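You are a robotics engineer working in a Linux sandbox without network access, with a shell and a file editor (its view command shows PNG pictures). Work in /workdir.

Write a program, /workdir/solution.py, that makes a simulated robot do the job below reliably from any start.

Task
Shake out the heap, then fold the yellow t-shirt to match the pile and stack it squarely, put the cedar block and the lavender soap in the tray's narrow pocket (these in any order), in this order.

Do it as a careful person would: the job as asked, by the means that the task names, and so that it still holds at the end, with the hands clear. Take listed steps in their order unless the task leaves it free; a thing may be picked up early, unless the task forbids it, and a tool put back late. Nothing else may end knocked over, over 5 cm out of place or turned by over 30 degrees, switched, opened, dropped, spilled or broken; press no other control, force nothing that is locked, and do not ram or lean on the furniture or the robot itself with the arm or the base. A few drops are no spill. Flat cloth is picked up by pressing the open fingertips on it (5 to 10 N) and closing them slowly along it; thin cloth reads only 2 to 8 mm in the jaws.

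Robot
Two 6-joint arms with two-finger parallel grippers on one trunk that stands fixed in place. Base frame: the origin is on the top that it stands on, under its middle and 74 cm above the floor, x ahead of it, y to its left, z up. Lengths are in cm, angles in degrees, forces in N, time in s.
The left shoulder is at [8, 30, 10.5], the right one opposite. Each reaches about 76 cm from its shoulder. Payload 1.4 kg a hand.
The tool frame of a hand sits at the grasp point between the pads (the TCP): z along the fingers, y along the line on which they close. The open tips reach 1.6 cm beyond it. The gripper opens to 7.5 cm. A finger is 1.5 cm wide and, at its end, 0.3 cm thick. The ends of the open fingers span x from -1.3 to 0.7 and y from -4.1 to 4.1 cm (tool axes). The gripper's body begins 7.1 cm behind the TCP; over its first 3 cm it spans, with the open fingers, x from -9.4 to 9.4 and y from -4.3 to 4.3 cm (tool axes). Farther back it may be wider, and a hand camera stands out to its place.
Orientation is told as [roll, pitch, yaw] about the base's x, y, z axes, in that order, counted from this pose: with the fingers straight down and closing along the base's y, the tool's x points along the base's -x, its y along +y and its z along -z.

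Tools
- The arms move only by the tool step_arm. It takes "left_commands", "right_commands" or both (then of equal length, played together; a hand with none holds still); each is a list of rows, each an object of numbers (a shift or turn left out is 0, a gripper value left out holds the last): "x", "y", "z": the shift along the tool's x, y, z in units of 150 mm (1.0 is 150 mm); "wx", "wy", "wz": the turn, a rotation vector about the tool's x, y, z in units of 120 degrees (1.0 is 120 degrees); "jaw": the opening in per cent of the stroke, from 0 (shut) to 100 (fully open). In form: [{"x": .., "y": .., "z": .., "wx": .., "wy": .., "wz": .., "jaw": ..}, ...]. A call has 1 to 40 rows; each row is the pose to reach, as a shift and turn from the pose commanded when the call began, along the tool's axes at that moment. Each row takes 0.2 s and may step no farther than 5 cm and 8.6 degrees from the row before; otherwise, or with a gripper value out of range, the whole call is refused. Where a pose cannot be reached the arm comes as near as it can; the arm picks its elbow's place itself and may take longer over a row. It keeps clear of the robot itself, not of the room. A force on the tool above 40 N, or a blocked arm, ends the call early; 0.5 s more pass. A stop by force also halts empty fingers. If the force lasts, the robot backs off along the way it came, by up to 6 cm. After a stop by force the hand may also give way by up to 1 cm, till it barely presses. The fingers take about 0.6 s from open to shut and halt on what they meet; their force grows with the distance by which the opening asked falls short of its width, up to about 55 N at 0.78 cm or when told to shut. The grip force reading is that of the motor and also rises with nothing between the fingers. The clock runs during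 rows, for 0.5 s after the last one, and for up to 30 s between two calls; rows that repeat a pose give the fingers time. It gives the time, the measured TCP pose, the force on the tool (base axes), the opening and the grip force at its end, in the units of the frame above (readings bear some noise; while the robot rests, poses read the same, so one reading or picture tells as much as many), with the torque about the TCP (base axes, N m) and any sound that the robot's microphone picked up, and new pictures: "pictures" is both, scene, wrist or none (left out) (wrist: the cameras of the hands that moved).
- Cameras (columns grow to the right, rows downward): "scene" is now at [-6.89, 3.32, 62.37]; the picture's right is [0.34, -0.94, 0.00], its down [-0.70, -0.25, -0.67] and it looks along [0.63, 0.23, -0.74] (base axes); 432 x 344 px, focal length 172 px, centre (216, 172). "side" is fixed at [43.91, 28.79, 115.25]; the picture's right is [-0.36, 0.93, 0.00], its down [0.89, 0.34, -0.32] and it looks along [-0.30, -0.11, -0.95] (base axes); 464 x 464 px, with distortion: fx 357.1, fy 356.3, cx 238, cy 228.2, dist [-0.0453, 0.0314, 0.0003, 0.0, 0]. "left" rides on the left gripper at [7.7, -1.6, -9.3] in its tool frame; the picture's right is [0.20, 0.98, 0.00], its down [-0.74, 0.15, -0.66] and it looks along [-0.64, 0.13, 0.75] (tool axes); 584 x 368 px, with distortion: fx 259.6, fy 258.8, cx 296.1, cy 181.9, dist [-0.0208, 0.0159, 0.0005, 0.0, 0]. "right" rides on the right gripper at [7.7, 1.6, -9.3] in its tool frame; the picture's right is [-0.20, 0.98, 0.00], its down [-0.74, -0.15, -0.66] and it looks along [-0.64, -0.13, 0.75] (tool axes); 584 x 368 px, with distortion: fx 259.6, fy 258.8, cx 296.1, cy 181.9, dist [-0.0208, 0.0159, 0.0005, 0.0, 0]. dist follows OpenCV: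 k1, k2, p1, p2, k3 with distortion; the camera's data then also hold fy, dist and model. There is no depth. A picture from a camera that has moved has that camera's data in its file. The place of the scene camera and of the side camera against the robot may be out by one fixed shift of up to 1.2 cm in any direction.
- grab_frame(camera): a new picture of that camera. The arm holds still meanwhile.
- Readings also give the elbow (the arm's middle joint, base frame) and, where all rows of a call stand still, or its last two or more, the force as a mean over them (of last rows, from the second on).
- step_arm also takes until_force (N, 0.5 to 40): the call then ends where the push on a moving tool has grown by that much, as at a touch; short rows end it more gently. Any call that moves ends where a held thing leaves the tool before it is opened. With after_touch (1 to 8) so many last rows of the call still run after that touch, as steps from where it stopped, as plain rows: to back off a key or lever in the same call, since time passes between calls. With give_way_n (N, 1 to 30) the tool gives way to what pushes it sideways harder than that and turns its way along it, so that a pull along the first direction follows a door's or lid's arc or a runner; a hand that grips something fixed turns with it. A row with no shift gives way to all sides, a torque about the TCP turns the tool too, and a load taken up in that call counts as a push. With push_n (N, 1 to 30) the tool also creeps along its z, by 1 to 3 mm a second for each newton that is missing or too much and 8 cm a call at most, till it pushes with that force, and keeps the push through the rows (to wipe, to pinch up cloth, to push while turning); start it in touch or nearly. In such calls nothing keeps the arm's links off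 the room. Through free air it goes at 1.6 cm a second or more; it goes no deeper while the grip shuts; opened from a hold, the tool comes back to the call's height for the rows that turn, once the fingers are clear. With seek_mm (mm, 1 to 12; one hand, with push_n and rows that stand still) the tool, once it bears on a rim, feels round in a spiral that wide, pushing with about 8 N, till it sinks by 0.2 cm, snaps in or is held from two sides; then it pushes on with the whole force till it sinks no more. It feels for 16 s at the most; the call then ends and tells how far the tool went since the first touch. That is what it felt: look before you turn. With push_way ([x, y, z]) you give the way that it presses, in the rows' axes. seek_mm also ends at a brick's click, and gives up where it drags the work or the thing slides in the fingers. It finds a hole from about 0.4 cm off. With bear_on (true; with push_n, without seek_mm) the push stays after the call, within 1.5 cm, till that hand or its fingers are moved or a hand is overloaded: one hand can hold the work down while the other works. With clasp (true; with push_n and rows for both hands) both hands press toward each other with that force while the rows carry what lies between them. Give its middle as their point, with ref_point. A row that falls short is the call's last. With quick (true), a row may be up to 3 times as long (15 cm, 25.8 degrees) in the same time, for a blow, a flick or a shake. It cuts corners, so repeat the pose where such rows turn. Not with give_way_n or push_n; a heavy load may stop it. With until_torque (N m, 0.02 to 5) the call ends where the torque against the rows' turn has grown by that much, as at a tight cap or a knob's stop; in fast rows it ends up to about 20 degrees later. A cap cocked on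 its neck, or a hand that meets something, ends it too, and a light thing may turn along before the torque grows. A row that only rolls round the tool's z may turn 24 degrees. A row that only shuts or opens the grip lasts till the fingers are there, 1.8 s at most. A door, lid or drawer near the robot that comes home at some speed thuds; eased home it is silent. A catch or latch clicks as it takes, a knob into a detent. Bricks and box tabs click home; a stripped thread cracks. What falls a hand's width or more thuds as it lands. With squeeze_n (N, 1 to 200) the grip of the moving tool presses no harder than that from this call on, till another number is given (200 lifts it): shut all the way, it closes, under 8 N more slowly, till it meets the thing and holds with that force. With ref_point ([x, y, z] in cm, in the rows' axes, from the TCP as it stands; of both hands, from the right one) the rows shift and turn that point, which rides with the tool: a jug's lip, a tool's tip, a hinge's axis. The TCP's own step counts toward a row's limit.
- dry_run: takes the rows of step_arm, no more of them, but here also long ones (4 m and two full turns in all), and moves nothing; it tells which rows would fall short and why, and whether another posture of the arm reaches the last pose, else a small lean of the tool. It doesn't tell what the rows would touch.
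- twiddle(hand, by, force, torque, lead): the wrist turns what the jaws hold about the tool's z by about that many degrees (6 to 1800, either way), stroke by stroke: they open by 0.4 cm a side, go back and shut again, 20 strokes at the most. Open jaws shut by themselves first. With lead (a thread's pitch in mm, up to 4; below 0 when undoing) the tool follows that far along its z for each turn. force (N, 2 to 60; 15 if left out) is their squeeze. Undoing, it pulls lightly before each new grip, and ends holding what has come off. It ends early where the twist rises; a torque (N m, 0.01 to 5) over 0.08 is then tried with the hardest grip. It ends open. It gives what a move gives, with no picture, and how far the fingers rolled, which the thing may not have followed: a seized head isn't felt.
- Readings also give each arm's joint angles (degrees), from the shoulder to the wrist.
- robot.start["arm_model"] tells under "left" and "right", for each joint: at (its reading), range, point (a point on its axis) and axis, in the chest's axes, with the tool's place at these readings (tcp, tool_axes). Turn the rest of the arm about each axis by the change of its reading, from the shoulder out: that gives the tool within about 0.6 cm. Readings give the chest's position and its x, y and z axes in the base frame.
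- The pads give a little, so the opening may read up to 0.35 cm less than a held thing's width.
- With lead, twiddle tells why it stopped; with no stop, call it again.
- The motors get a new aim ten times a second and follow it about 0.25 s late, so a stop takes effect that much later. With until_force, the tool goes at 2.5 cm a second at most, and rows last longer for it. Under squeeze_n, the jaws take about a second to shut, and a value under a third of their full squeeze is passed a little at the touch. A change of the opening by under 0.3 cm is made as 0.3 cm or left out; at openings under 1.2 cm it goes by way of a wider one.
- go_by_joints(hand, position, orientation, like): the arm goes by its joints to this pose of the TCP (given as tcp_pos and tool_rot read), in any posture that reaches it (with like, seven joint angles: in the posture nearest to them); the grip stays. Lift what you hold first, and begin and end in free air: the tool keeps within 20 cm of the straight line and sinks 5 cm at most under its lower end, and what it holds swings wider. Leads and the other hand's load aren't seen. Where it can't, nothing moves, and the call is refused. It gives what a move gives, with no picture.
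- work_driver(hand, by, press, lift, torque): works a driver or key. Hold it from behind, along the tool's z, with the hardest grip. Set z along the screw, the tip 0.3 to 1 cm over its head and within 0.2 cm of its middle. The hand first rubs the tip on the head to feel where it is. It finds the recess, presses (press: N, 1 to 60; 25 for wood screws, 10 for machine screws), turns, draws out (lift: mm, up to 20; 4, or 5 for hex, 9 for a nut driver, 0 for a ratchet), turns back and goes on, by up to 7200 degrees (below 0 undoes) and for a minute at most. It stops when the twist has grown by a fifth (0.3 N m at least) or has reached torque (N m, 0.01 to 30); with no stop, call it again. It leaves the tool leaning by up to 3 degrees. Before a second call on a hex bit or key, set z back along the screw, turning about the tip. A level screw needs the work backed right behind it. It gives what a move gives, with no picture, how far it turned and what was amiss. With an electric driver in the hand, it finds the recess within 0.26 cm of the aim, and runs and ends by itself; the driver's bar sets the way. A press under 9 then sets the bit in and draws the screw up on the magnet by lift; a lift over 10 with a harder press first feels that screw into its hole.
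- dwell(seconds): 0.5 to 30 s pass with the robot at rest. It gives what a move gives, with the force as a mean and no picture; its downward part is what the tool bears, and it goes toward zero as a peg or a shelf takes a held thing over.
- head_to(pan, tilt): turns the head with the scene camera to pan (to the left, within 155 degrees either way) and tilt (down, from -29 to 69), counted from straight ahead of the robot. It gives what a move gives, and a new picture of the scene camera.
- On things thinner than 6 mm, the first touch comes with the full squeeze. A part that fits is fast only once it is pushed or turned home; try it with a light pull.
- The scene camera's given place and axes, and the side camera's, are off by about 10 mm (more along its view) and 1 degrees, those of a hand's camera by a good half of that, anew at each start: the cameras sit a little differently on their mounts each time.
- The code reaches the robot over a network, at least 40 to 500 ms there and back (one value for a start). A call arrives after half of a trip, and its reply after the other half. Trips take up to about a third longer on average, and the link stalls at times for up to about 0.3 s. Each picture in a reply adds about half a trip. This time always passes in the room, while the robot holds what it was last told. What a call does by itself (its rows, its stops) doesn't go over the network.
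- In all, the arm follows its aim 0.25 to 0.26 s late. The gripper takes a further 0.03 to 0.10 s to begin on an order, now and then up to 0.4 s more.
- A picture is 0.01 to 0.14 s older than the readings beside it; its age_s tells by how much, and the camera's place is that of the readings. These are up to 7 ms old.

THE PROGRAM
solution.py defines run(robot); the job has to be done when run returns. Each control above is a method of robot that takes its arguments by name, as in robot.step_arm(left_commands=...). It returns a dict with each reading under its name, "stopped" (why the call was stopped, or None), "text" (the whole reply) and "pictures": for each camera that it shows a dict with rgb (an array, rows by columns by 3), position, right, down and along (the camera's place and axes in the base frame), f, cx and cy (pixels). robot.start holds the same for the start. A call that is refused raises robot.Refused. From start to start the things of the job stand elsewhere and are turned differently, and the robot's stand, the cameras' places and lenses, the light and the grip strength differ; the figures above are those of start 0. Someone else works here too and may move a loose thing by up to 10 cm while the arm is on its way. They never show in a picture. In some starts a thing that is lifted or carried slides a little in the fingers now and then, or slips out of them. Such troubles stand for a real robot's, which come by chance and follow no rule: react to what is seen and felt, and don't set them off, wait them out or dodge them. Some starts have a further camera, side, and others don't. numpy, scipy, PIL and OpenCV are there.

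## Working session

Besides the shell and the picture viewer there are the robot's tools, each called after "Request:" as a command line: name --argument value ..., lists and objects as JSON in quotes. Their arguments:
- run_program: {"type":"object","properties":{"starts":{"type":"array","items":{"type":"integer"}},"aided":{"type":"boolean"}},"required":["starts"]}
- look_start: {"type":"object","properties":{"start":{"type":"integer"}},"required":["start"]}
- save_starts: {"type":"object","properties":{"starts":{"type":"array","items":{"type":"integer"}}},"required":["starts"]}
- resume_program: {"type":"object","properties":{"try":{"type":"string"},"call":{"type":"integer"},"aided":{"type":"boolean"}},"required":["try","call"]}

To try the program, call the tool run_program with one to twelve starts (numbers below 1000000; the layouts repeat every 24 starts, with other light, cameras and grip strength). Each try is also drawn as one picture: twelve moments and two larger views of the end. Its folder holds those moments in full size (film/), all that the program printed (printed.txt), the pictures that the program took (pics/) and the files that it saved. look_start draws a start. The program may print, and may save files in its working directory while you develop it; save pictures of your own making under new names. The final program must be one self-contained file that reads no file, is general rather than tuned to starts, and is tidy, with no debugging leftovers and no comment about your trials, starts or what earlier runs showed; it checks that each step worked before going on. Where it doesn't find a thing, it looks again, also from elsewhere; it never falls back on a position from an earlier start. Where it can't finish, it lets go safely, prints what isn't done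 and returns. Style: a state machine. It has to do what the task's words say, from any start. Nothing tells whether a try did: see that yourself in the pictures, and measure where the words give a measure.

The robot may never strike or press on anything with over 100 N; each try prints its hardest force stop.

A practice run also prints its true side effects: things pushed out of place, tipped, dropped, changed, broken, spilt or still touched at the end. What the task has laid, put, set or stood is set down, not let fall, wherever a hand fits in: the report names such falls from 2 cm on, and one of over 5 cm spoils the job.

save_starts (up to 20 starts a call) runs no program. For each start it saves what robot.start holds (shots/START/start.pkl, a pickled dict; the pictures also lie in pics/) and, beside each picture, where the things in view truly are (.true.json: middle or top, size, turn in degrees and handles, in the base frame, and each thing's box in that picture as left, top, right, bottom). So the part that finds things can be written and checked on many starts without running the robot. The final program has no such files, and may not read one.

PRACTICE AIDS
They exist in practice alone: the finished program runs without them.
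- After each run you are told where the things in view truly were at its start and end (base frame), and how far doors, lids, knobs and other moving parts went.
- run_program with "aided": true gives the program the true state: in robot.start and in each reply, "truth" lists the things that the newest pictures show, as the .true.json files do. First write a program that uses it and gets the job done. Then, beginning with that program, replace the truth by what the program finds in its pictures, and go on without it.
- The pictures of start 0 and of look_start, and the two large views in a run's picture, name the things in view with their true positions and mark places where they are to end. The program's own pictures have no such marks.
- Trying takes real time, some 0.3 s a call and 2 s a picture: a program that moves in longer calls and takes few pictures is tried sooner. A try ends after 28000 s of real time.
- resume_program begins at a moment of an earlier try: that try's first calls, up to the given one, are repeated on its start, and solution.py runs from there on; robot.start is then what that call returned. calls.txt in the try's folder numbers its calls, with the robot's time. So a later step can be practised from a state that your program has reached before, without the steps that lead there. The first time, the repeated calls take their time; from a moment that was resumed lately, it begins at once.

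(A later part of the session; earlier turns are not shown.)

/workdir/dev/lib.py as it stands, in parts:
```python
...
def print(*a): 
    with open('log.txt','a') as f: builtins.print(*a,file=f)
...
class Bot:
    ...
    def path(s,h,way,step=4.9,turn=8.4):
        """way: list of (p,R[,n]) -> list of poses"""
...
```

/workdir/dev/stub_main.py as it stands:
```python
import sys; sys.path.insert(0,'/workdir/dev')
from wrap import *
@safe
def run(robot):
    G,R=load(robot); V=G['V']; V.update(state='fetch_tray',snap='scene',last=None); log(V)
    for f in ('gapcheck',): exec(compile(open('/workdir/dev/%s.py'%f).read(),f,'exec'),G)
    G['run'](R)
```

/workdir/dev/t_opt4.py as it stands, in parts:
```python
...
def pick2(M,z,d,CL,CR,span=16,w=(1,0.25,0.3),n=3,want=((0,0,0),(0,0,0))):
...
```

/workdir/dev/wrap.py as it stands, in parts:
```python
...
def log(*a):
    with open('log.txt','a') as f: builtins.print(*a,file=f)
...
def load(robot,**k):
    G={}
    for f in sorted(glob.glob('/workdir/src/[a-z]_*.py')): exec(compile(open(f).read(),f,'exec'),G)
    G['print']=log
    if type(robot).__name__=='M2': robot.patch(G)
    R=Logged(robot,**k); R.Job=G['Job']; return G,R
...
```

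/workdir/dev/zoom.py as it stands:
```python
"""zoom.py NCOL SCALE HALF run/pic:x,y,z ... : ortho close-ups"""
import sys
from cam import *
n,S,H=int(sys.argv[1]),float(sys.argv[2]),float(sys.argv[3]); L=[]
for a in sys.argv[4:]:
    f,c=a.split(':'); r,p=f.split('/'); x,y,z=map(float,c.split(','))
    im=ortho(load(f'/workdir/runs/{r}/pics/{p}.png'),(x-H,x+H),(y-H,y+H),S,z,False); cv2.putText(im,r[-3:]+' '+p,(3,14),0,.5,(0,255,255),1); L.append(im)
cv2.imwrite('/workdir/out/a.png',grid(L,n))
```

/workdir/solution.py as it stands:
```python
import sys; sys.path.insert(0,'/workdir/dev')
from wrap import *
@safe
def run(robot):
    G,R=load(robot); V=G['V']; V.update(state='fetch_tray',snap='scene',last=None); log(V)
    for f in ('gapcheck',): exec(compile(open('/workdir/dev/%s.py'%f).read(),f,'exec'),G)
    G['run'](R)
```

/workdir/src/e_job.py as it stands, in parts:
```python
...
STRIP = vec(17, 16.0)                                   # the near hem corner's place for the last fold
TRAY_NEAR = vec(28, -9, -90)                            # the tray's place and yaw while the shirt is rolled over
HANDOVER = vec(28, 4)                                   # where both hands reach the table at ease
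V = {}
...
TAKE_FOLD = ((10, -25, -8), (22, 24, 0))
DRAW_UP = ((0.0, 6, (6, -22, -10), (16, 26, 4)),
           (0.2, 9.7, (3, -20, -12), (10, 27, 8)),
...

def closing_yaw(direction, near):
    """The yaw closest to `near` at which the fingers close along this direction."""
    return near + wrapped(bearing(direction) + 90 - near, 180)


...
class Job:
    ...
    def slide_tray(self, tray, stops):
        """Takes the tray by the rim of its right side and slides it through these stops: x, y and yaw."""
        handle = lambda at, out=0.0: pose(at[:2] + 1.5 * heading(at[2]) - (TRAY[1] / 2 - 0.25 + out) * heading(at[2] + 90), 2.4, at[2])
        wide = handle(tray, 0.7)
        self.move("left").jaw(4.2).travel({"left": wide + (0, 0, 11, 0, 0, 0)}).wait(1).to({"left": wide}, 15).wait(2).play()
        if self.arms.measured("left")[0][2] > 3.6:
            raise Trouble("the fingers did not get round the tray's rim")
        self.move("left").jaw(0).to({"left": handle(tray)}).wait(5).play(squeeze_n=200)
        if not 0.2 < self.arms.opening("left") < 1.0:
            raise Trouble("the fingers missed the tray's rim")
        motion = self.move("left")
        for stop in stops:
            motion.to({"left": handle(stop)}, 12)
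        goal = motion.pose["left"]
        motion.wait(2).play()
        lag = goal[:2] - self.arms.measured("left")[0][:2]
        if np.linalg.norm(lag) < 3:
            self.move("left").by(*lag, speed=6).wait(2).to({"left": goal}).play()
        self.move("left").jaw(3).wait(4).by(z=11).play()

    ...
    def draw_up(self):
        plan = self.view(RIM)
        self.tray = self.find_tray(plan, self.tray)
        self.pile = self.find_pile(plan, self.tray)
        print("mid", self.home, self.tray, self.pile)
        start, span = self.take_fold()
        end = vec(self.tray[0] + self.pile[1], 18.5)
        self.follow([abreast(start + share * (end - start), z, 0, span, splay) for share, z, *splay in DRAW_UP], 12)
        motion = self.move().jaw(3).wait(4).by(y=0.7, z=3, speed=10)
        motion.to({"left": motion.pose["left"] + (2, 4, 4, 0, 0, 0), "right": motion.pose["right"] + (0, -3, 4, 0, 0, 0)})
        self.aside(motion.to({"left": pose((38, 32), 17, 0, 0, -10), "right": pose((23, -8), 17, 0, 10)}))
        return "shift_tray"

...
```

Request:
resume_program --try "029_start196" --call 87 --aided true

```text
start 196: the program ran to its end; ended at 273 s after 30 calls; force stops 0; side effects: drawer tray was pushed out of place; tee is still touched; picture: runs/030_start196/film.png
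truly, at the start (base frame, cm): yellow t-shirt middle [24.5, 0.6, 3.2], its own corners (two of the hem, then the upper outer ends) [[31.5, 4.3, 0.1], [25.3, 0.6, 0.1], [15.9, 7.5, 0.1], [32.7, -4.1, 0.1]], the middle of its top edge [16.0, -0.8, 0.5], 21% lying open; cedar block middle [32.2, -18.3, 1.0], turned 82.0 degrees; tray's narrow pocket top [9.9, 58.2, 0.4], turned 90.0 degrees; lavender soap middle [24.0, -23.9, 1.0], turned 102.0 degrees; folded t-shirt middle [27.5, 58.3, 3.6], turned 90.0 degrees; folded t-shirt middle [26.7, 58.2, 1.5], turned 89.0 degrees; drawer tray middle [24.1, 58.1, 1.3], turned 90.0 degrees
truly, at the end (base frame, cm): yellow t-shirt middle [29.3, 12.1, 5.3], its own corners (two of the hem, then the upper outer ends) [[26.4, 6.0, 4.9], [34.1, 4.4, 3.7], [24.9, 9.4, 3.5], [31.9, 8.1, 2.6]], the middle of its top edge [30.4, 1.3, 5.1], 24% lying open; cedar block middle [36.2, -34.8, 1.0], turned 93.0 degrees; tray's narrow pocket top [28.3, 8.4, 0.4], turned -2.0 degrees; lavender soap middle [26.2, -35.0, 1.0], turned 109.0 degrees; drawer tray middle [27.7, -5.8, 1.3], turned -2.0 degrees; folded t-shirt middle [27.9, -9.1, 3.6], turned -2.0 degrees; folded t-shirt middle [27.8, -8.5, 1.5], turned -3.0 degrees
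EXC Trouble('a hand fell short of its way')
```

```bash
cd /workdir && sed -n '7,60p' runs/030_start196/log.txt | cut -c1-330 | grep -v "^  File\|^    \S*[~^]"; ls runs/030_start196/pics | grep png | tr '\n' ' '
```

```text
[6] head fetch_tray/tray_view/look t=210.4 real=10
   shirt [[[23.2,-19.7,3.1],[29.4,-22.7,1.2],[21.9,-16.2,1.5],[28.5,-17.5,0.7]],'neck',[26.7,-24.9,0.2],'open',0.28,'top',3.9]
[8] step fetch_tray/slide_tray t=214.6 real=15 | l [25.7,44.9,2.8] [1,0,0] F[-1,1,2] o4.16 g0
[9] step fetch_tray/slide_tray t=216.6 real=17 | l [25.6,45.0,2.7] [0,0,1] F[1,1,3] o0.49 g55
[10] step fetch_tray/slide_tray t=224.1 real=28 | l [16.4,17.4,2.7] [1,-4,-89] F[4,-2,5] o0.48 g56
[11] step fetch_tray/slide_tray t=225.9 real=32 | l [15.5,18.4,2.7] [0,-2,-90] F[1,2,4] o0.49 g55
[12] step fetch_tray/slide_tray t=228.3 real=35 | l [15.3,19.0,13.0] [-1,0,-90] F[-1,1,-3] o2.98 g0
[13] step fetch_tray/aside t=230.5 real=39 | l [23.8,42.1,14.8] [0,0,0] F[-1,-1,-3] o2.98 g0
   shirt [[[23.2,-19.7,3.1],[29.4,-22.7,1.2],[21.9,-16.2,1.5],[28.5,-17.5,0.7]],'neck',[26.7,-24.9,0.2],'open',0.28,'top',3.9]
[15] head draw_up/view/look t=232.9 real=43
   shirt [[[23.2,-19.7,3.1],[29.4,-22.7,1.2],[21.9,-16.2,1.5],[28.5,-17.5,0.7]],'neck',[26.7,-24.9,0.2],'open',0.28,'top',3.9]
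mid [24.22371385 57.76667298 -0.5       ] [ 28.30524709  18.58605227 -93.        ] [3.22378523 0.63724714]
fold [34.48315078 -3.63386065] [18.69162404 -3.38292706] -1.2878766229410687 22.188189875994965
[17] step draw_up/take_fold/pinch t=239.1 real=88 | l [34.9,-4.5,2.9] [-12,25,8] F[-3,4,5] o0.59 g55 | r [18.9,-4.2,2.6] [0,-27,21] F[-2,-2,14] o0.5 g55
   gap 2.9 row 14 own 5.0 row 0 of 16
[18] step draw_up/follow/carry t=243.1 real=169 | l [37.0,19.2,7.9] [-27,13,0] F[1,-2,1] o0.57 g55 | r [20.7,17.5,8.4] [15,-29,5] F[0,-6,1] o0.48 g55
   shirt [[[25.6,2.4,6.1],[33.2,1.2,5.1],[24.5,6.5,6.3],[31.6,4.9,5.3]],'neck',[30.0,-0.7,0.6],'open',0.26,'top',7.9]
   gap 1.4 row 5 own 5.0 row 15 of 19
[20] step draw_up/aside t=248.4 real=223 | l [24.2,42.0,15.0] [0,0,0] F[2,0,2] o2.97 g0 | r [24.3,-42.1,14.9] [-1,0,0] F[-2,2,-3] o2.97 g0
   shirt [[[25.7,2.2,5.9],[33.2,1.1,5.0],[24.6,6.4,6.4],[31.6,4.9,5.3]],'neck',[30.0,-0.6,0.5],'open',0.27,'top',7.8]
[22] step shift_tray/slide_tray t=252.6 real=234 | l [14.9,17.4,2.7] [0,-1,-93] F[-1,0,1] o4.17 g0
[23] step shift_tray/slide_tray t=254.6 real=251 | l [15.5,17.4,2.6] [0,-1,-91] F[0,0,2] o0.49 g55
[24] step shift_tray/slide_tray t=258.1 real=278 | l [15.0,-7.4,3.2] [-2,6,-90] F[0,8,2] o0.48 g55
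[25] step shift_tray/slide_tray t=260.5 real=297 | l [15.5,-10.5,12.5] [1,-6,-90] F[0,3,-3] o2.98 g0
[26] step shift_tray/aside t=263.3 real=302 | l [23.8,42.1,14.8] [1,0,0] F[-2,-2,-1] o2.98 g0
   shirt [[[25.1,-22.4,5.9],[32.6,-23.3,5.0],[23.9,-18.2,6.4],[30.9,-19.6,5.3]],'neck',[29.4,-25.1,0.5],'open',0.27,'top',7.9]
near [ 27.44024828  -5.77251212 -92.5       ] [27.93626937 -9.02102535]
fold [35.19418835 -4.38903452] [20.44855644 -5.88888953] 1.9011086261979704 20.106155803747498
   gap 2.9 row 7 own 5.0 row 3 of 19
[28] step stack/take_fold/pinch t=269.3 real=354 | l [36.0,-5.8,7.5] [-18,21,8] F[0,0,5] o0.57 g56 | r [20.4,-6.6,7.2] [-1,-26,24] F[-2,-3,15] o0.53 g55
   gap -1.2 row 10 own 5.7 row 2 of 12
[29] step stack/follow/carry t=271.9 real=406 | l [36.9,19.2,11.9] [-20,11,-2] F[2,0,1] o0.57 g55 | r [21.2,17.5,12.1] [14,-28,4] F[0,-5,-2] o0.5 g55
   > right hand out of reach, approached as far as the arm can: row 9 (row 9: the arm would meet the other arm; short by 1.1 cm and 1.0 degrees)
   shirt [[[26.4,6.0,4.9],[34.1,4.4,3.7],[24.9,9.4,3.6],[31.9,8.1,2.6]],'neck',[30.4,1.3,5.1],'open',0.24,'top',12.3]
Traceback (most recent call last):
Trouble: a hand fell short of its way

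113_side.png 118_scene.png 120_scene.png 121_side.png 128_scene.png 129_side.png 130_scene.png 131_side.png 133_scene.png 134_side.png 135_scene.png 136_side.png 141_scene.png 142_side.png 144_scene.png 145_side.png 
```

```bash
cd /workdir/dev && python3 zoom.py 3 9 24 030_start196/135_scene:27,10,6 030_start196/141_scene:27,-12,6 030_start196/144_scene:27,0,6 030_start196/136_side:27,10,6 030_start196/142_side:27,-12,6 030_start196/145_side:27,0,6
```

```text
(no output)
```

View /workdir/out/a.png

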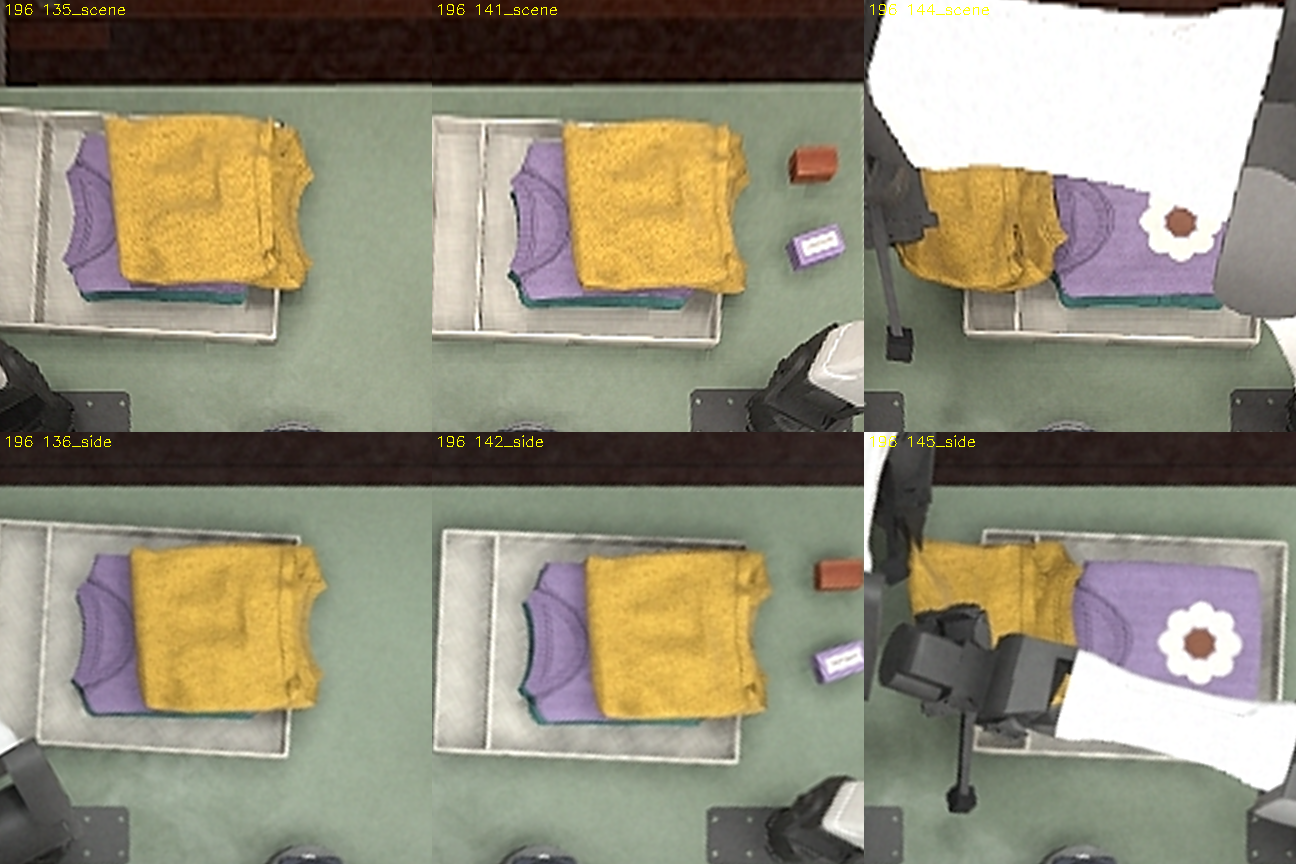

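```bash
cd /workdir/dev && cat t_opt4.py | head -60; python3 - <<'EOF'
import json,glob
for i in range(24):
    T=json.load(open(glob.glob(f'/workdir/shots/{i}/pics/*scene*.true.json')[0]))
    T=T if isinstance(T,list) else T.get('things',T)
    t=[x for x in T if x['name']=='drawer tray']
    print(i,[round(v,1) for v in t[0].get('centre',t[0].get('top'))[:2]] if t else None,end=' | ')
EOF
```

```text
from t_opt2 import *
def pick2(M,z,d,CL,CR,span=16,w=(1,0.25,0.3),n=3,want=((0,0,0),(0,0,0))):
    o={}
    for k,(h,Cc) in enumerate((('left',CL),('right',CR))):
        Cc=np.array(list(itertools.product(*Cc)),float); pen=(((Cc-want[k])*w)**2).sum(1)/1500
        p=np.array(M)+SIDE[h]*span/2*heading(d)
        P=np.c_[np.tile([*p,z],(len(Cc),1)),Cc+(d,0,0)]; e=ev(h,P)
        bent=np.degrees(np.arccos(np.clip((e[0][:,:,2]*plain_axes(P)[:,:,2]).sum(1),-1,1)))
        pen=pen+np.maximum(2-e[3],0)**2+bent**2/200+np.maximum(3-e[2],0)**2/4
        if h=='right' and z<13 and d<45: pen=pen+np.maximum(2-(P[:,0]-limit(P[:,1:])),0)**2
        i=np.argsort(pen)[:200]; o[h]=(Cc[i],e[1][i],pen[i],P[i])
    l,r=o['left'],o['right']; T=l[2][:,None]+r[2][None]; a,b=l[1],r[1]
    for i in range(len(a)):
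        D=np.linalg.norm(a[i][None,:,None,:3]-b[:,None,:,:3],axis=-1)-a[i][None,:,None,3]-b[:,None,:,3]
        T[i]+=np.maximum((NEED-D).max((1,2)),0)**2
    print(M,z,d)
    for f in np.argsort(T.ravel())[:n]:
        i,j=np.unravel_index(f,T.shape); print('  %.2f'%T[i,j],l[0][i],r[0][j],detail(l[3][i],r[3][j]))
if __name__=='__main__':
    Y=range(-30,31,10); PL=range(-40,21,10); PR=range(0,51,10); R=range(-50,51,10)
    for M,z,d in(((25,-8.5),2.4,0),((25,-7),9,0),((26,-2),18,5),((28,5),26,25),((36,16),27.5,60),((46.5,26),27,90),((44,26),24,90),((35,26),17,90),((27.5,26),10,90),((25,26),8.3,90),((22,26),8.6,90)):
        pick2(M,z,d,[Y,PL,R],[Y,PR,R],n=2)
0 [30.5, 63.0] | 1 [30.5, 63.0] | 2 [15.5, 63.0] | 3 [27.4, 63.6] | 4 [24.1, 58.1] | 5 [24.9, 58.4] | 6 [22.6, 58.9] | 7 [25.5, 58.0] | 8 [27.5, 53.1] | 9 [30.5, 63.0] | 10 [25.5, 58.0] | 11 [30.7, 53.7] | 12 [30.0, 43.8] | 13 [30.5, 53.0] | 14 [26.7, 53.9] | 15 [24.3, 58.0] | 16 [22.2, 58.9] | 17 [27.2, 63.9] | 18 [25.6, 58.6] | 19 [15.5, 63.0] | 20 [25.5, 58.0] | 21 [25.5, 58.0] | 22 [25.9, 63.6] | 23 [26.1, 58.3] | 
```

```bash
cd /workdir/dev && cat > t_opt5.py <<'EOF'
from t_opt4 import *
Y=range(-30,41,10); PL=range(-40,21,10); PR=range(0,51,10); R=range(-50,51,10)
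for M,z in(((28.5,12),9),((28.5,18),8),((28.5,21),8),((28.5,18),13),((28.5,18),17),((28.5,21),17),((28.5,10),17),((28.5,-2),16),((28.5,-5),7.3)):
    pick2(M,z,0,[Y,PL,R],[Y,PR,R],span=15,n=3)
EOF
python3 t_opt5.py; grep -n "def detail" -A8 t_opt2.py; grep -n NEED t_opt2.py | head -3
```

```text
(28.5, 12) 9 0
  0.10 [  0. -20. -20.] [ 0. 10. 30.] cam-rail 4.2, cam-wrist 5.1, cam-m 5.5 | own 10.8 11.1 | jm 4 56 point [-19. -20.] [ 9. 30.]
  0.10 [  0. -10. -10.] [ 0. 40. 20.] cam-rail 4.1, elbow-wrist 5.7, cam-fing 6.4 | own 12.7 7.3 | jm 9 57 point [-10. -10.] [37. 20.]
  0.10 [  0. -10. -20.] [ 0. 40. 10.] upper-wrist 4.3, cam-rail 4.4, elbow-wrist 4.5 | own 13.2 8.3 | jm 15 41 point [ -9. -20.] [39. 10.]
(28.5, 18) 8 0
  0.10 [  0. -20. -20.] [ 0. 10. 30.] cam-rail 4.2, elbow-wrist 5.1, cam-wrist 5.2 | own 9.8 13.6 | jm 4 53 point [-19. -20.] [ 9. 30.]
  0.11 [  0. -20. -20.] [ 0. 20. 30.] cam-rail 4.8, elbow-wrist 4.8, upper-wrist 5.9 | own 9.8 12.2 | jm 4 55 point [-19. -20.] [17. 30.]
  0.12 [  0. -10. -20.] [ 0. 40. 20.] upper-wrist 3.3, elbow-wrist 4.5, cam-rail 4.9 | own 11.7 11.1 | jm 15 55 point [ -9. -20.] [37. 20.]
(28.5, 21) 8 0
  0.12 [  0. -10. -20.] [ 0. 30. 30.] cam-rail 4.4, elbow-wrist 4.7, upper-wrist 4.7 | own 10.9 13.2 | jm 14 57 point [ -9. -20.] [26. 30.]
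  0.12 [  0. -20. -30.] [ 0.  0. 30.] cam-rail 4.1, cam-wrist 4.6, cam-m 5.7 | own 9.3 17.1 | jm 4 45 point [-17. -30.] [ 0. 30.]
  0.13 [  0. -20. -30.] [ 0. 10. 30.] elbow-wrist 4.6, cam-rail 4.9, upper-wrist 5.6 | own 9.3 15.6 | jm 4 50 point [-17. -30.] [ 9. 30.]
(28.5, 18) 13 0
  0.12 [  0. -10. -20.] [ 0. 30. 30.] cam-rail 4.4, elbow-wrist 4.7, cam-fing 6.3 | own 9.9 13.4 | jm 4 54 point [ -9. -20.] [26. 30.]
  0.13 [  0. -10. -30.] [ 0. 20. 30.] cam-rail 4.6, elbow-wrist 5.9, cam-fing 6.2 | own 10.1 14.9 | jm 7 48 point [ -9. -30.] [17. 30.]
  0.14 [  0. -10. -20.] [ 0. 20. 40.] cam-rail 4.6, cam-fing 6.3, cam-m 6.3 | own 9.9 13.7 | jm 4 57 point [ -9. -20.] [15. 40.]
(28.5, 18) 17 0
  0.14 [  0.   0. -20.] [ 0. 40. 30.] cam-rail 4.4, cam-fing 5.2, elbow-wrist 5.2 | own 10.5 14.1 | jm 6 53 point [  0. -20.] [34. 30.]
  0.15 [  0.   0. -30.] [ 0. 30. 30.] cam-rail 4.6, cam-fing 5.2, elbow-wrist 6.3 | own 10.6 14.7 | jm 9 45 point [  0. -30.] [26. 30.]
  0.15 [  0.  10. -30.] [ 0. 30. 30.] cam-fing 4.0, cam-rail 4.1, cam-tip 4.7 | own 12.2 14.7 | jm 20 45 point [  9. -30.] [26. 30.]
(28.5, 21) 17 0
  0.15 [  0.  10. -30.] [ 0. 30. 30.] cam-fing 4.0, cam-rail 4.1, cam-tip 4.7 | own 11.3 16.8 | jm 17 41 point [  9. -30.] [26. 30.]
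  0.15 [  0.   0. -40.] [ 0. 10. 30.] cam-rail 4.1, cam-fing 5.2, fore-wrist 6.3 | own 9.4 17.3 | jm 6 28 point [  0. -40.] [ 9. 30.]
  0.16 [  0.   0. -30.] [ 0. 10. 40.] cam-rail 4.0, cam-fing 5.1, cam-m 6.2 | own 9.7 17.8 | jm 6 48 point [  0. -30.] [ 8. 40.]
(28.5, 10) 17 0
  0.12 [  0. -10. -30.] [ 0. 30. 20.] cam-rail 4.6, cam-fing 6.3, cam-m 6.6 | own 11.3 10.9 | jm 4 35 point [ -9. -30.] [28. 20.]
  0.13 [  0.   0. -30.] [ 0. 40. 10.] cam-rail 4.2, elbow-wrist 5.0, cam-fing 5.0 | own 13.6 10.7 | jm 15 25 point [  0. -30.] [39. 10.]
  0.13 [  0. -10. -30.] [ 0. 20. 30.] cam-rail 4.6, cam-fing 6.2, cam-m 6.4 | own 11.3 11.7 | jm 4 44 point [ -9. -30.] [17. 30.]
(28.5, -2) 16 0
  0.12 [  0. -10. -30.] [ 0. 30. 20.] cam-rail 4.6, cam-fing 6.3, cam-m 6.6 | own 15.8 10.1 | jm 10 40 point [ -9. -30.] [28. 20.]
  0.12 [  0. -10. -30.] [ 0. 40.  0.] cam-rail 4.4, cam-fing 6.3, cam-m 6.6 | own 15.8 8.1 | jm 10 20 point [ -9. -30.] [40.  0.]
  0.13 [  0.   0. -30.] [ 0. 40. 10.] cam-rail 4.2, cam-fing 5.0, cam-m 6.1 | own 17.9 8.6 | jm 21 34 point [  0. -30.] [39. 10.]
(28.5, -5) 7.3 0
  0.09 [  0. -20. -20.] [ 0. 30. 10.] cam-rail 4.4, cam-m 6.6, cam-fing 7.4 | own 15.6 6.7 | jm 3 47 point [-18. -21.] [29. 10.]
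  0.10 [  0. -10. -20.] [ 0. 40. 10.] cam-rail 4.4, cam-fing 6.4, cam-m 6.7 | own 17.8 5.4 | jm 15 42 point [ -9. -20.] [39. 10.]
  0.10 [  0. -20. -30.] [ 0. 10. 20.] cam-rail 3.9, cam-wrist 4.6, cam-m 5.2 | own 17.2 10.9 | jm 17 48 point [-17. -30.] [ 9. 20.]
3:NEED=np.where(C,4.0,np.where(up,3.0,4.5))
18:            T[i]+=np.maximum((NEED-D).max((1,2)),0)**2
```

```bash
cd /workdir && python3 - <<'EOF'
s=open('src/e_job.py').read()
a=s.index('DRAW_UP = '); b=s.index('def closing_yaw')
s=s[:a]+'''DRAW_UP = ((0.0, 6, (6, -22, -12), (14, 26, 8)),
           (0.2, 9.7, (3, -18, -20), (6, 28, 18)),
           (0.7, 9.7, (0, -12, -24), (0, 28, 28)),
           (1.0, 7.7, (0, -12, -26), (0, 28, 30)))
# Here the first number is the way along the pile from its middle, and the height counts from its top.
ROLL_OVER = ((-14, 3.8, (3, -18, -18), (6, 28, 16)),
             (-27, 8, (0, -10, -24), (0, 30, 30)),
             (-29, 12, (0, 0, -28), (0, 30, 30)),
             (-21, 12.5, (0, -8, -30), (0, 30, 20)),
             (-12, 11.5, (0, -10, -30), (0, 30, 15)),
             (0, 8, (-12, 0, -30), (-3, 23, 8)),
             (7.7, 4.2, (-20, 8, -30), (-8, 11, 4)))


'''+s[b:]
s=s.replace("if np.linalg.norm(lag) < 3:","if np.linalg.norm(lag) < 5:").replace("self.pile[1], 18.5)","self.pile[1], 20.5)").replace("TRAY_NEAR = vec(28, -9, -90) ","TRAY_NEAR = vec(28, -7, -90) ")
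open('src/e_job.py','w').write(s)
open('dev/stub_main.py','w').write('''import sys; sys.path.insert(0,'/workdir/dev')
from wrap import *
SET=dict(home=[24.2,57.8,-0.5],tray=[27.5,-6,-92],pile=[3.2,0.4])
@safe
def run(robot):
    G,R=load(robot); V=G['V']; V.update(state='stack',snap='scene',last=None); log(V)
    for f in ('gapcheck',): exec(compile(open('/workdir/dev/%s.py'%f).read(),f,'exec'),G)
    init=G['Job'].__init__
    def start(job,robot): init(job,robot); job.__dict__.update({k:G['np'].array(v) for k,v in SET.items()})
    G['Job'].__init__=start
    G['run'](R)
''')
EOF
cp dev/stub_main.py solution.py; python3 dev/mock2.py 4 | tail -3; grep -A1 gap /tmp/mock_start4/log.txt | cut -c1-100;  sed -n 110,120p runs/030_start196/calls.txt
```

```text
mock time 56.8
   gap 2.5 row 5 own 4.7 row 2 of 17
[5] step stack/take_fold/pinch t=9.8 real=0 | l [32.0,-4.3,5.4] [-8,25,11] F[1,-1,0] o0.5 g50 | r [1
   gap -2.0 row 37 own 3.5 row 13 of 39
[6] step stack/follow/carry t=18.3 real=1 | l [-2.6,64.1,16.7] [-25,-15,92] F[1,-1,0] o0.5 g50 | r [
--
   gap -1.3 row 0 own 5.5 row 0 of 14
[8] step stack/follow/carry t=21.8 real=1 | l [33.9,65.8,8.9] [-30,-8,72] F[1,-1,0] o0.5 g50 | r [27
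--
   gap 23.6 row 15 own -2.1 row 10 of 40
[15] step return_tray/slide_tray t=44.3 real=1 | l [35.5,31.4,2.4] [0,0,0] F[1,-1,0] o0.5 g50
110 254.6 s step_arm
111 258.1 s step_arm
112 260.5 s step_arm
113 263.3 s step_arm
114 263.7 s grab_frame
115 269.3 s step_arm
116 271.9 s step_arm
117 272.3 s grab_frameMOCK: falls short right 17.7 [14.07119873 50.55751926  8.5       ] [ 16. -28.  98.] [80.49829178 77.08840352 10.05356517 45.72327498 68.26138208 -8.65937857]
MOCK: falls short right 25.5 [35.29992583 51.65394049  8.9       ] [  4. -11.  84.] [ 69.68969474  76.90973992  10.05356517  49.65339876  83.59770978
 -11.77665402]
MOCK: falls short right 25.5 [35.29992583 51.65394049  8.96      ] [  4. -11.  84.] [ 69.68951996  76.86660832  10.05356517  49.67890423  83.59714576
 -11.77551219]
MOCK: falls short right 21.7 [34.85595708 44.73906203 13.21890996] [  3.74519117 -10.93497292  78.6422669 ] [68.2464134  71.77692305 10.05356517 58.5462366  84.43425982 -8.28732124]
```

Request:
resume_program --try "030_start196" --call 114 --aided true

```text
start 196: the program ran to its end; ended at 317 s after 23 calls; force stops 0; side effects: none; picture: runs/031_start196/film.png
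truly, at the start (base frame, cm): yellow t-shirt middle [24.5, 0.6, 3.2], its own corners (two of the hem, then the upper outer ends) [[31.5, 4.3, 0.1], [25.3, 0.6, 0.1], [15.9, 7.5, 0.1], [32.7, -4.1, 0.1]], the middle of its top edge [16.0, -0.8, 0.5], 21% lying open; cedar block middle [32.2, -18.3, 1.0], turned 82.0 degrees; tray's narrow pocket top [9.9, 58.2, 0.4], turned 90.0 degrees; lavender soap middle [24.0, -23.9, 1.0], turned 102.0 degrees; folded t-shirt middle [27.5, 58.3, 3.6], turned 90.0 degrees; folded t-shirt middle [26.7, 58.2, 1.5], turned 89.0 degrees; drawer tray middle [24.1, 58.1, 1.3], turned 90.0 degrees
truly, at the end (base frame, cm): yellow t-shirt middle [28.1, 57.6, 5.8], its own corners (two of the hem, then the upper outer ends) [[21.2, 54.0, 5.1], [21.9, 63.2, 5.2], [23.9, 53.1, 6.2], [22.2, 60.5, 6.5]], the middle of its top edge [15.5, 59.3, 3.9], 30% lying open; cedar block middle [36.2, -34.8, 1.0], turned 93.0 degrees; tray's narrow pocket top [10.0, 59.2, 0.4], turned 86.0 degrees; lavender soap middle [26.2, -35.0, 1.0], turned 109.0 degrees; folded t-shirt middle [27.5, 58.5, 3.6], turned 86.0 degrees; folded t-shirt middle [26.8, 58.4, 1.5], turned 85.0 degrees; drawer tray middle [24.1, 58.2, 1.3], turned 86.0 degrees
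```

```bash
cd /workdir && sed -n '6,60p' runs/031_start196/log.txt | cut -c1-230 ; ls runs/031_start196/pics | grep png | tr '\n' ' '; cd dev; python3 - <<'EOF'
import glob,os,subprocess
f=sorted(os.path.basename(p)[:-4] for p in glob.glob('/workdir/runs/031_start196/pics/*.png'))
sc=[p for p in f if 'scene' in p]; sd=[p for p in f if 'side' in p]
subprocess.run(['python3','zoom.py','2','15','20']+['031_start196/%s:27,-8,6'%p for p in (sc[-3],sd[-2])]+['031_start196/%s:25,57,6'%p for p in (sc[-1],sd[-1])])
EOF
```

```text
near [ 27.44855239  -5.87487532 -92.5       ] [27.70858964 -9.08927739]
fold [35.17666687 -4.54223976] [20.42547744 -5.81822003] 1.980814720181766 19.884354575261582
   gap 2.9 row 7 own 4.9 row 3 of 19
[5] step stack/take_fold/pinch t=274.9 real=60 | l [35.8,-5.5,7.5] [-17,22,9] F[-2,4,4] o0.6 g42 | r [20.1,-6.7,7.2] [0,-26,24] F[-3,-3,13] o0.53 g55
[6] step stack/follow/carry t=278.1 real=124 | l [36.5,20.3,16.4] [-27,1,-2] F[2,0,0] o0.57 g42 | r [21.0,19.0,16.7] [30,-30,-2] F[0,-5,-3] o0.49 g55
   shirt [[[25.5,9.5,4.1],[33.1,8.6,3.0],[24.0,13.5,5.0],[30.9,12.3,3.5]],'neck',[28.6,5.6,2.8],'open',0.2,'top',16.3]
[8] step stack/follow/carry t=282.2 real=176 | l [34.4,-15.9,9.5] [-31,-8,-22] F[-4,5,-1] o0.57 g42 | r [20.3,-15.9,9.1] [5,-12,-10] F[1,3,1] o0.48 g55
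   shirt [[[23.3,-3.1,5.1],[32.6,-3.4,5.2],[22.5,-5.8,6.2],[29.9,-3.9,6.6]],'neck',[28.4,2.8,4.0],'open',0.27,'top',9.3]
[10] step stack/release_flip t=285.1 real=201 | l [35.5,-18.6,12.0] [-36,-16,-21] F[6,-6,1] o2.46 g0 | r [20.1,-18.8,12.8] [4,-11,-11] F[-2,-1,-1] o2.48 g0
[11] step stack/release_flip/aside t=288.4 real=205 | l [24.2,41.8,14.9] [0,0,0] F[3,2,1] o2.46 g0 | r [23.8,-41.9,15.0] [0,0,0] F[-2,2,-2] o2.48 g0
   shirt [[[23.3,-3.1,5.1],[32.6,-3.4,5.2],[22.5,-5.8,6.2],[29.9,-3.8,6.5]],'neck',[28.4,2.8,3.9],'open',0.3,'top',8.0]
[13] step return_tray/slide_tray t=292.7 real=213 | l [14.1,-7.1,3.1] [0,-1,-92] F[-2,0,1] o4.17 g0
[14] step return_tray/slide_tray t=294.6 real=220 | l [14.9,-7.1,3.1] [0,-2,-91] F[1,3,1] o0.5 g54
[15] step return_tray/slide_tray t=303.4 real=265 | l [31.6,44.8,2.5] [-2,-4,-1] F[8,0,3] o0.48 g55
[16] step return_tray/slide_tray t=305.0 real=274 | l [27.7,45.0,2.5] [-1,-4,-1] F[6,1,2] o0.48 g55
[17] step return_tray/slide_tray t=306.8 real=283 | l [25.9,45.1,2.6] [-1,-2,-1] F[-6,1,1] o0.49 g55
[18] step return_tray/slide_tray t=309.2 real=296 | l [25.6,45.0,12.8] [-1,0,-1] F[1,0,0] o3.0 g0
[19] step return_tray/tray_view t=311.3 real=299 | l [26.8,-10.0,16.2] [-9,-13,-29] F[-2,3,-2] o3.0 g0
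[20] head return_tray/tray_view/look t=313.2 real=302
   shirt [[[21.2,54.0,5.1],[21.9,63.2,5.2],[23.9,53.1,6.2],[22.2,60.5,6.5]],'neck',[15.5,59.3,3.9],'open',0.3,'top',8.0]
back [ 27.44855239  -5.87487532 -92.5       ] [24.2 57.8 -4.5]
[22] step return_tray/aside t=316.4 real=307 | l [23.6,42.0,14.8] [0,1,0] F[-1,-1,0] o3.0 g0
   shirt [[[21.2,54.0,5.1],[21.9,63.2,5.2],[23.9,53.1,6.2],[22.2,60.5,6.5]],'neck',[15.5,59.3,3.9],'open',0.3,'top',8.0]
146_side.png 151_scene.png 153_scene.png 154_side.png 155_scene.png 156_side.png 158_scene.png 159_side.png 168_scene.png 169_side.png 170_scene.png 171_side.png 
```

View /workdir/out/a.png

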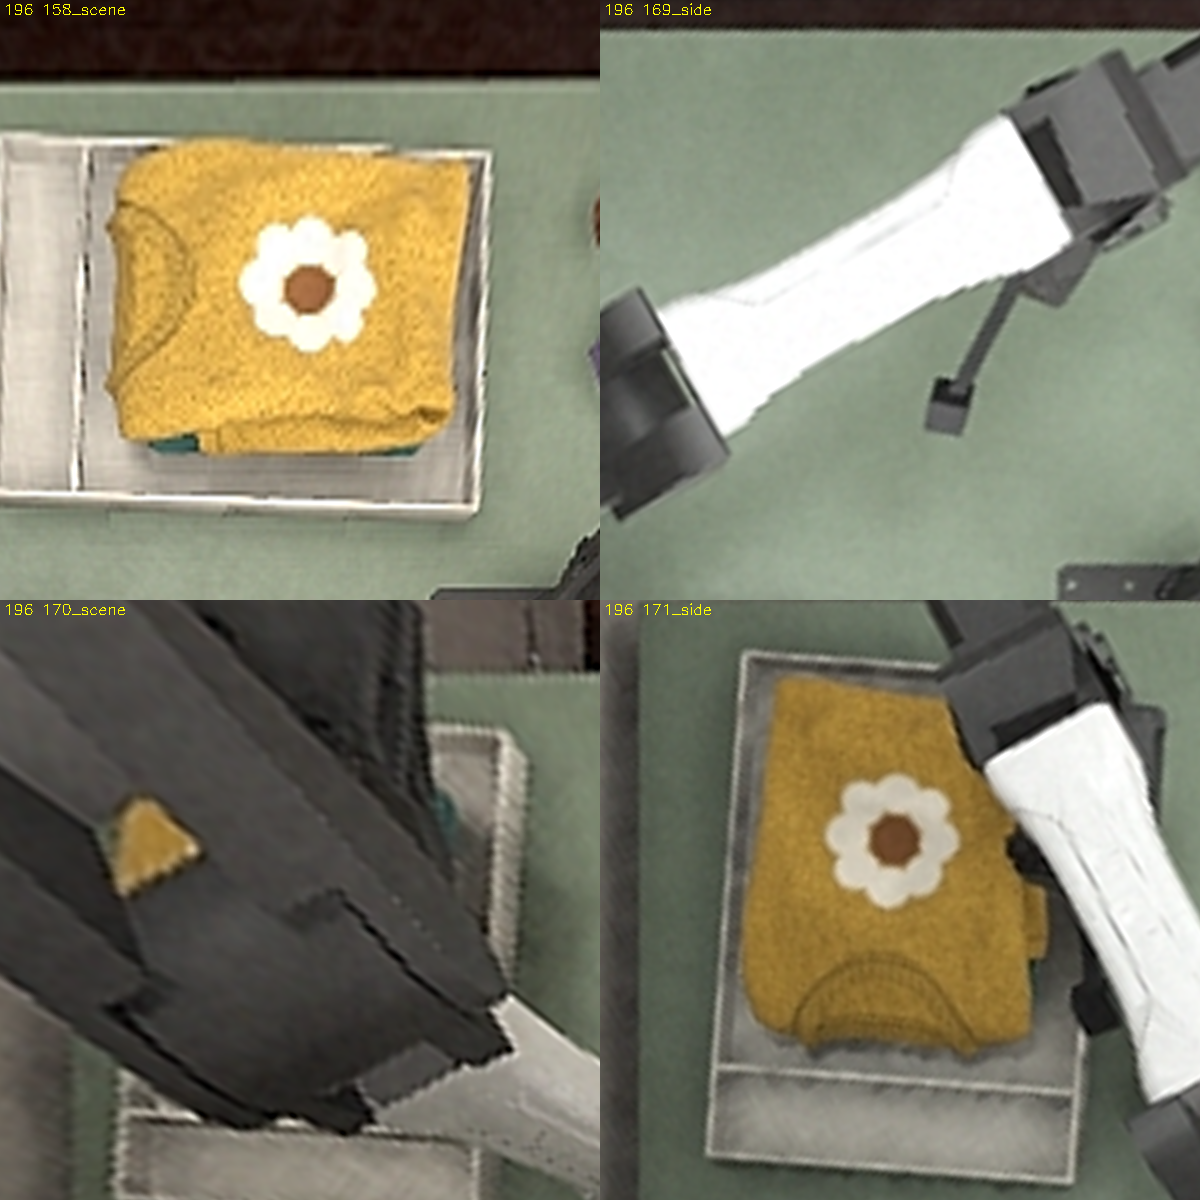

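```bash
cd /workdir && cp src/e_job.py dev/e_job_031.py; ls runs/031_start196/film; cd dev; python3 zoom.py 3 15 16 031_start196/154_side:27,8,6 031_start196/156_side:27,-8,6 031_start196/159_side:27,-8,6
```

```text
00_200s.png
01_211s.png
02_224s.png
03_253s.png
04_267s.png
05_269s.png
06_278s.png
07_282s.png
08_288s.png
09_313s.png
10_316s.png
11_317s.png
```

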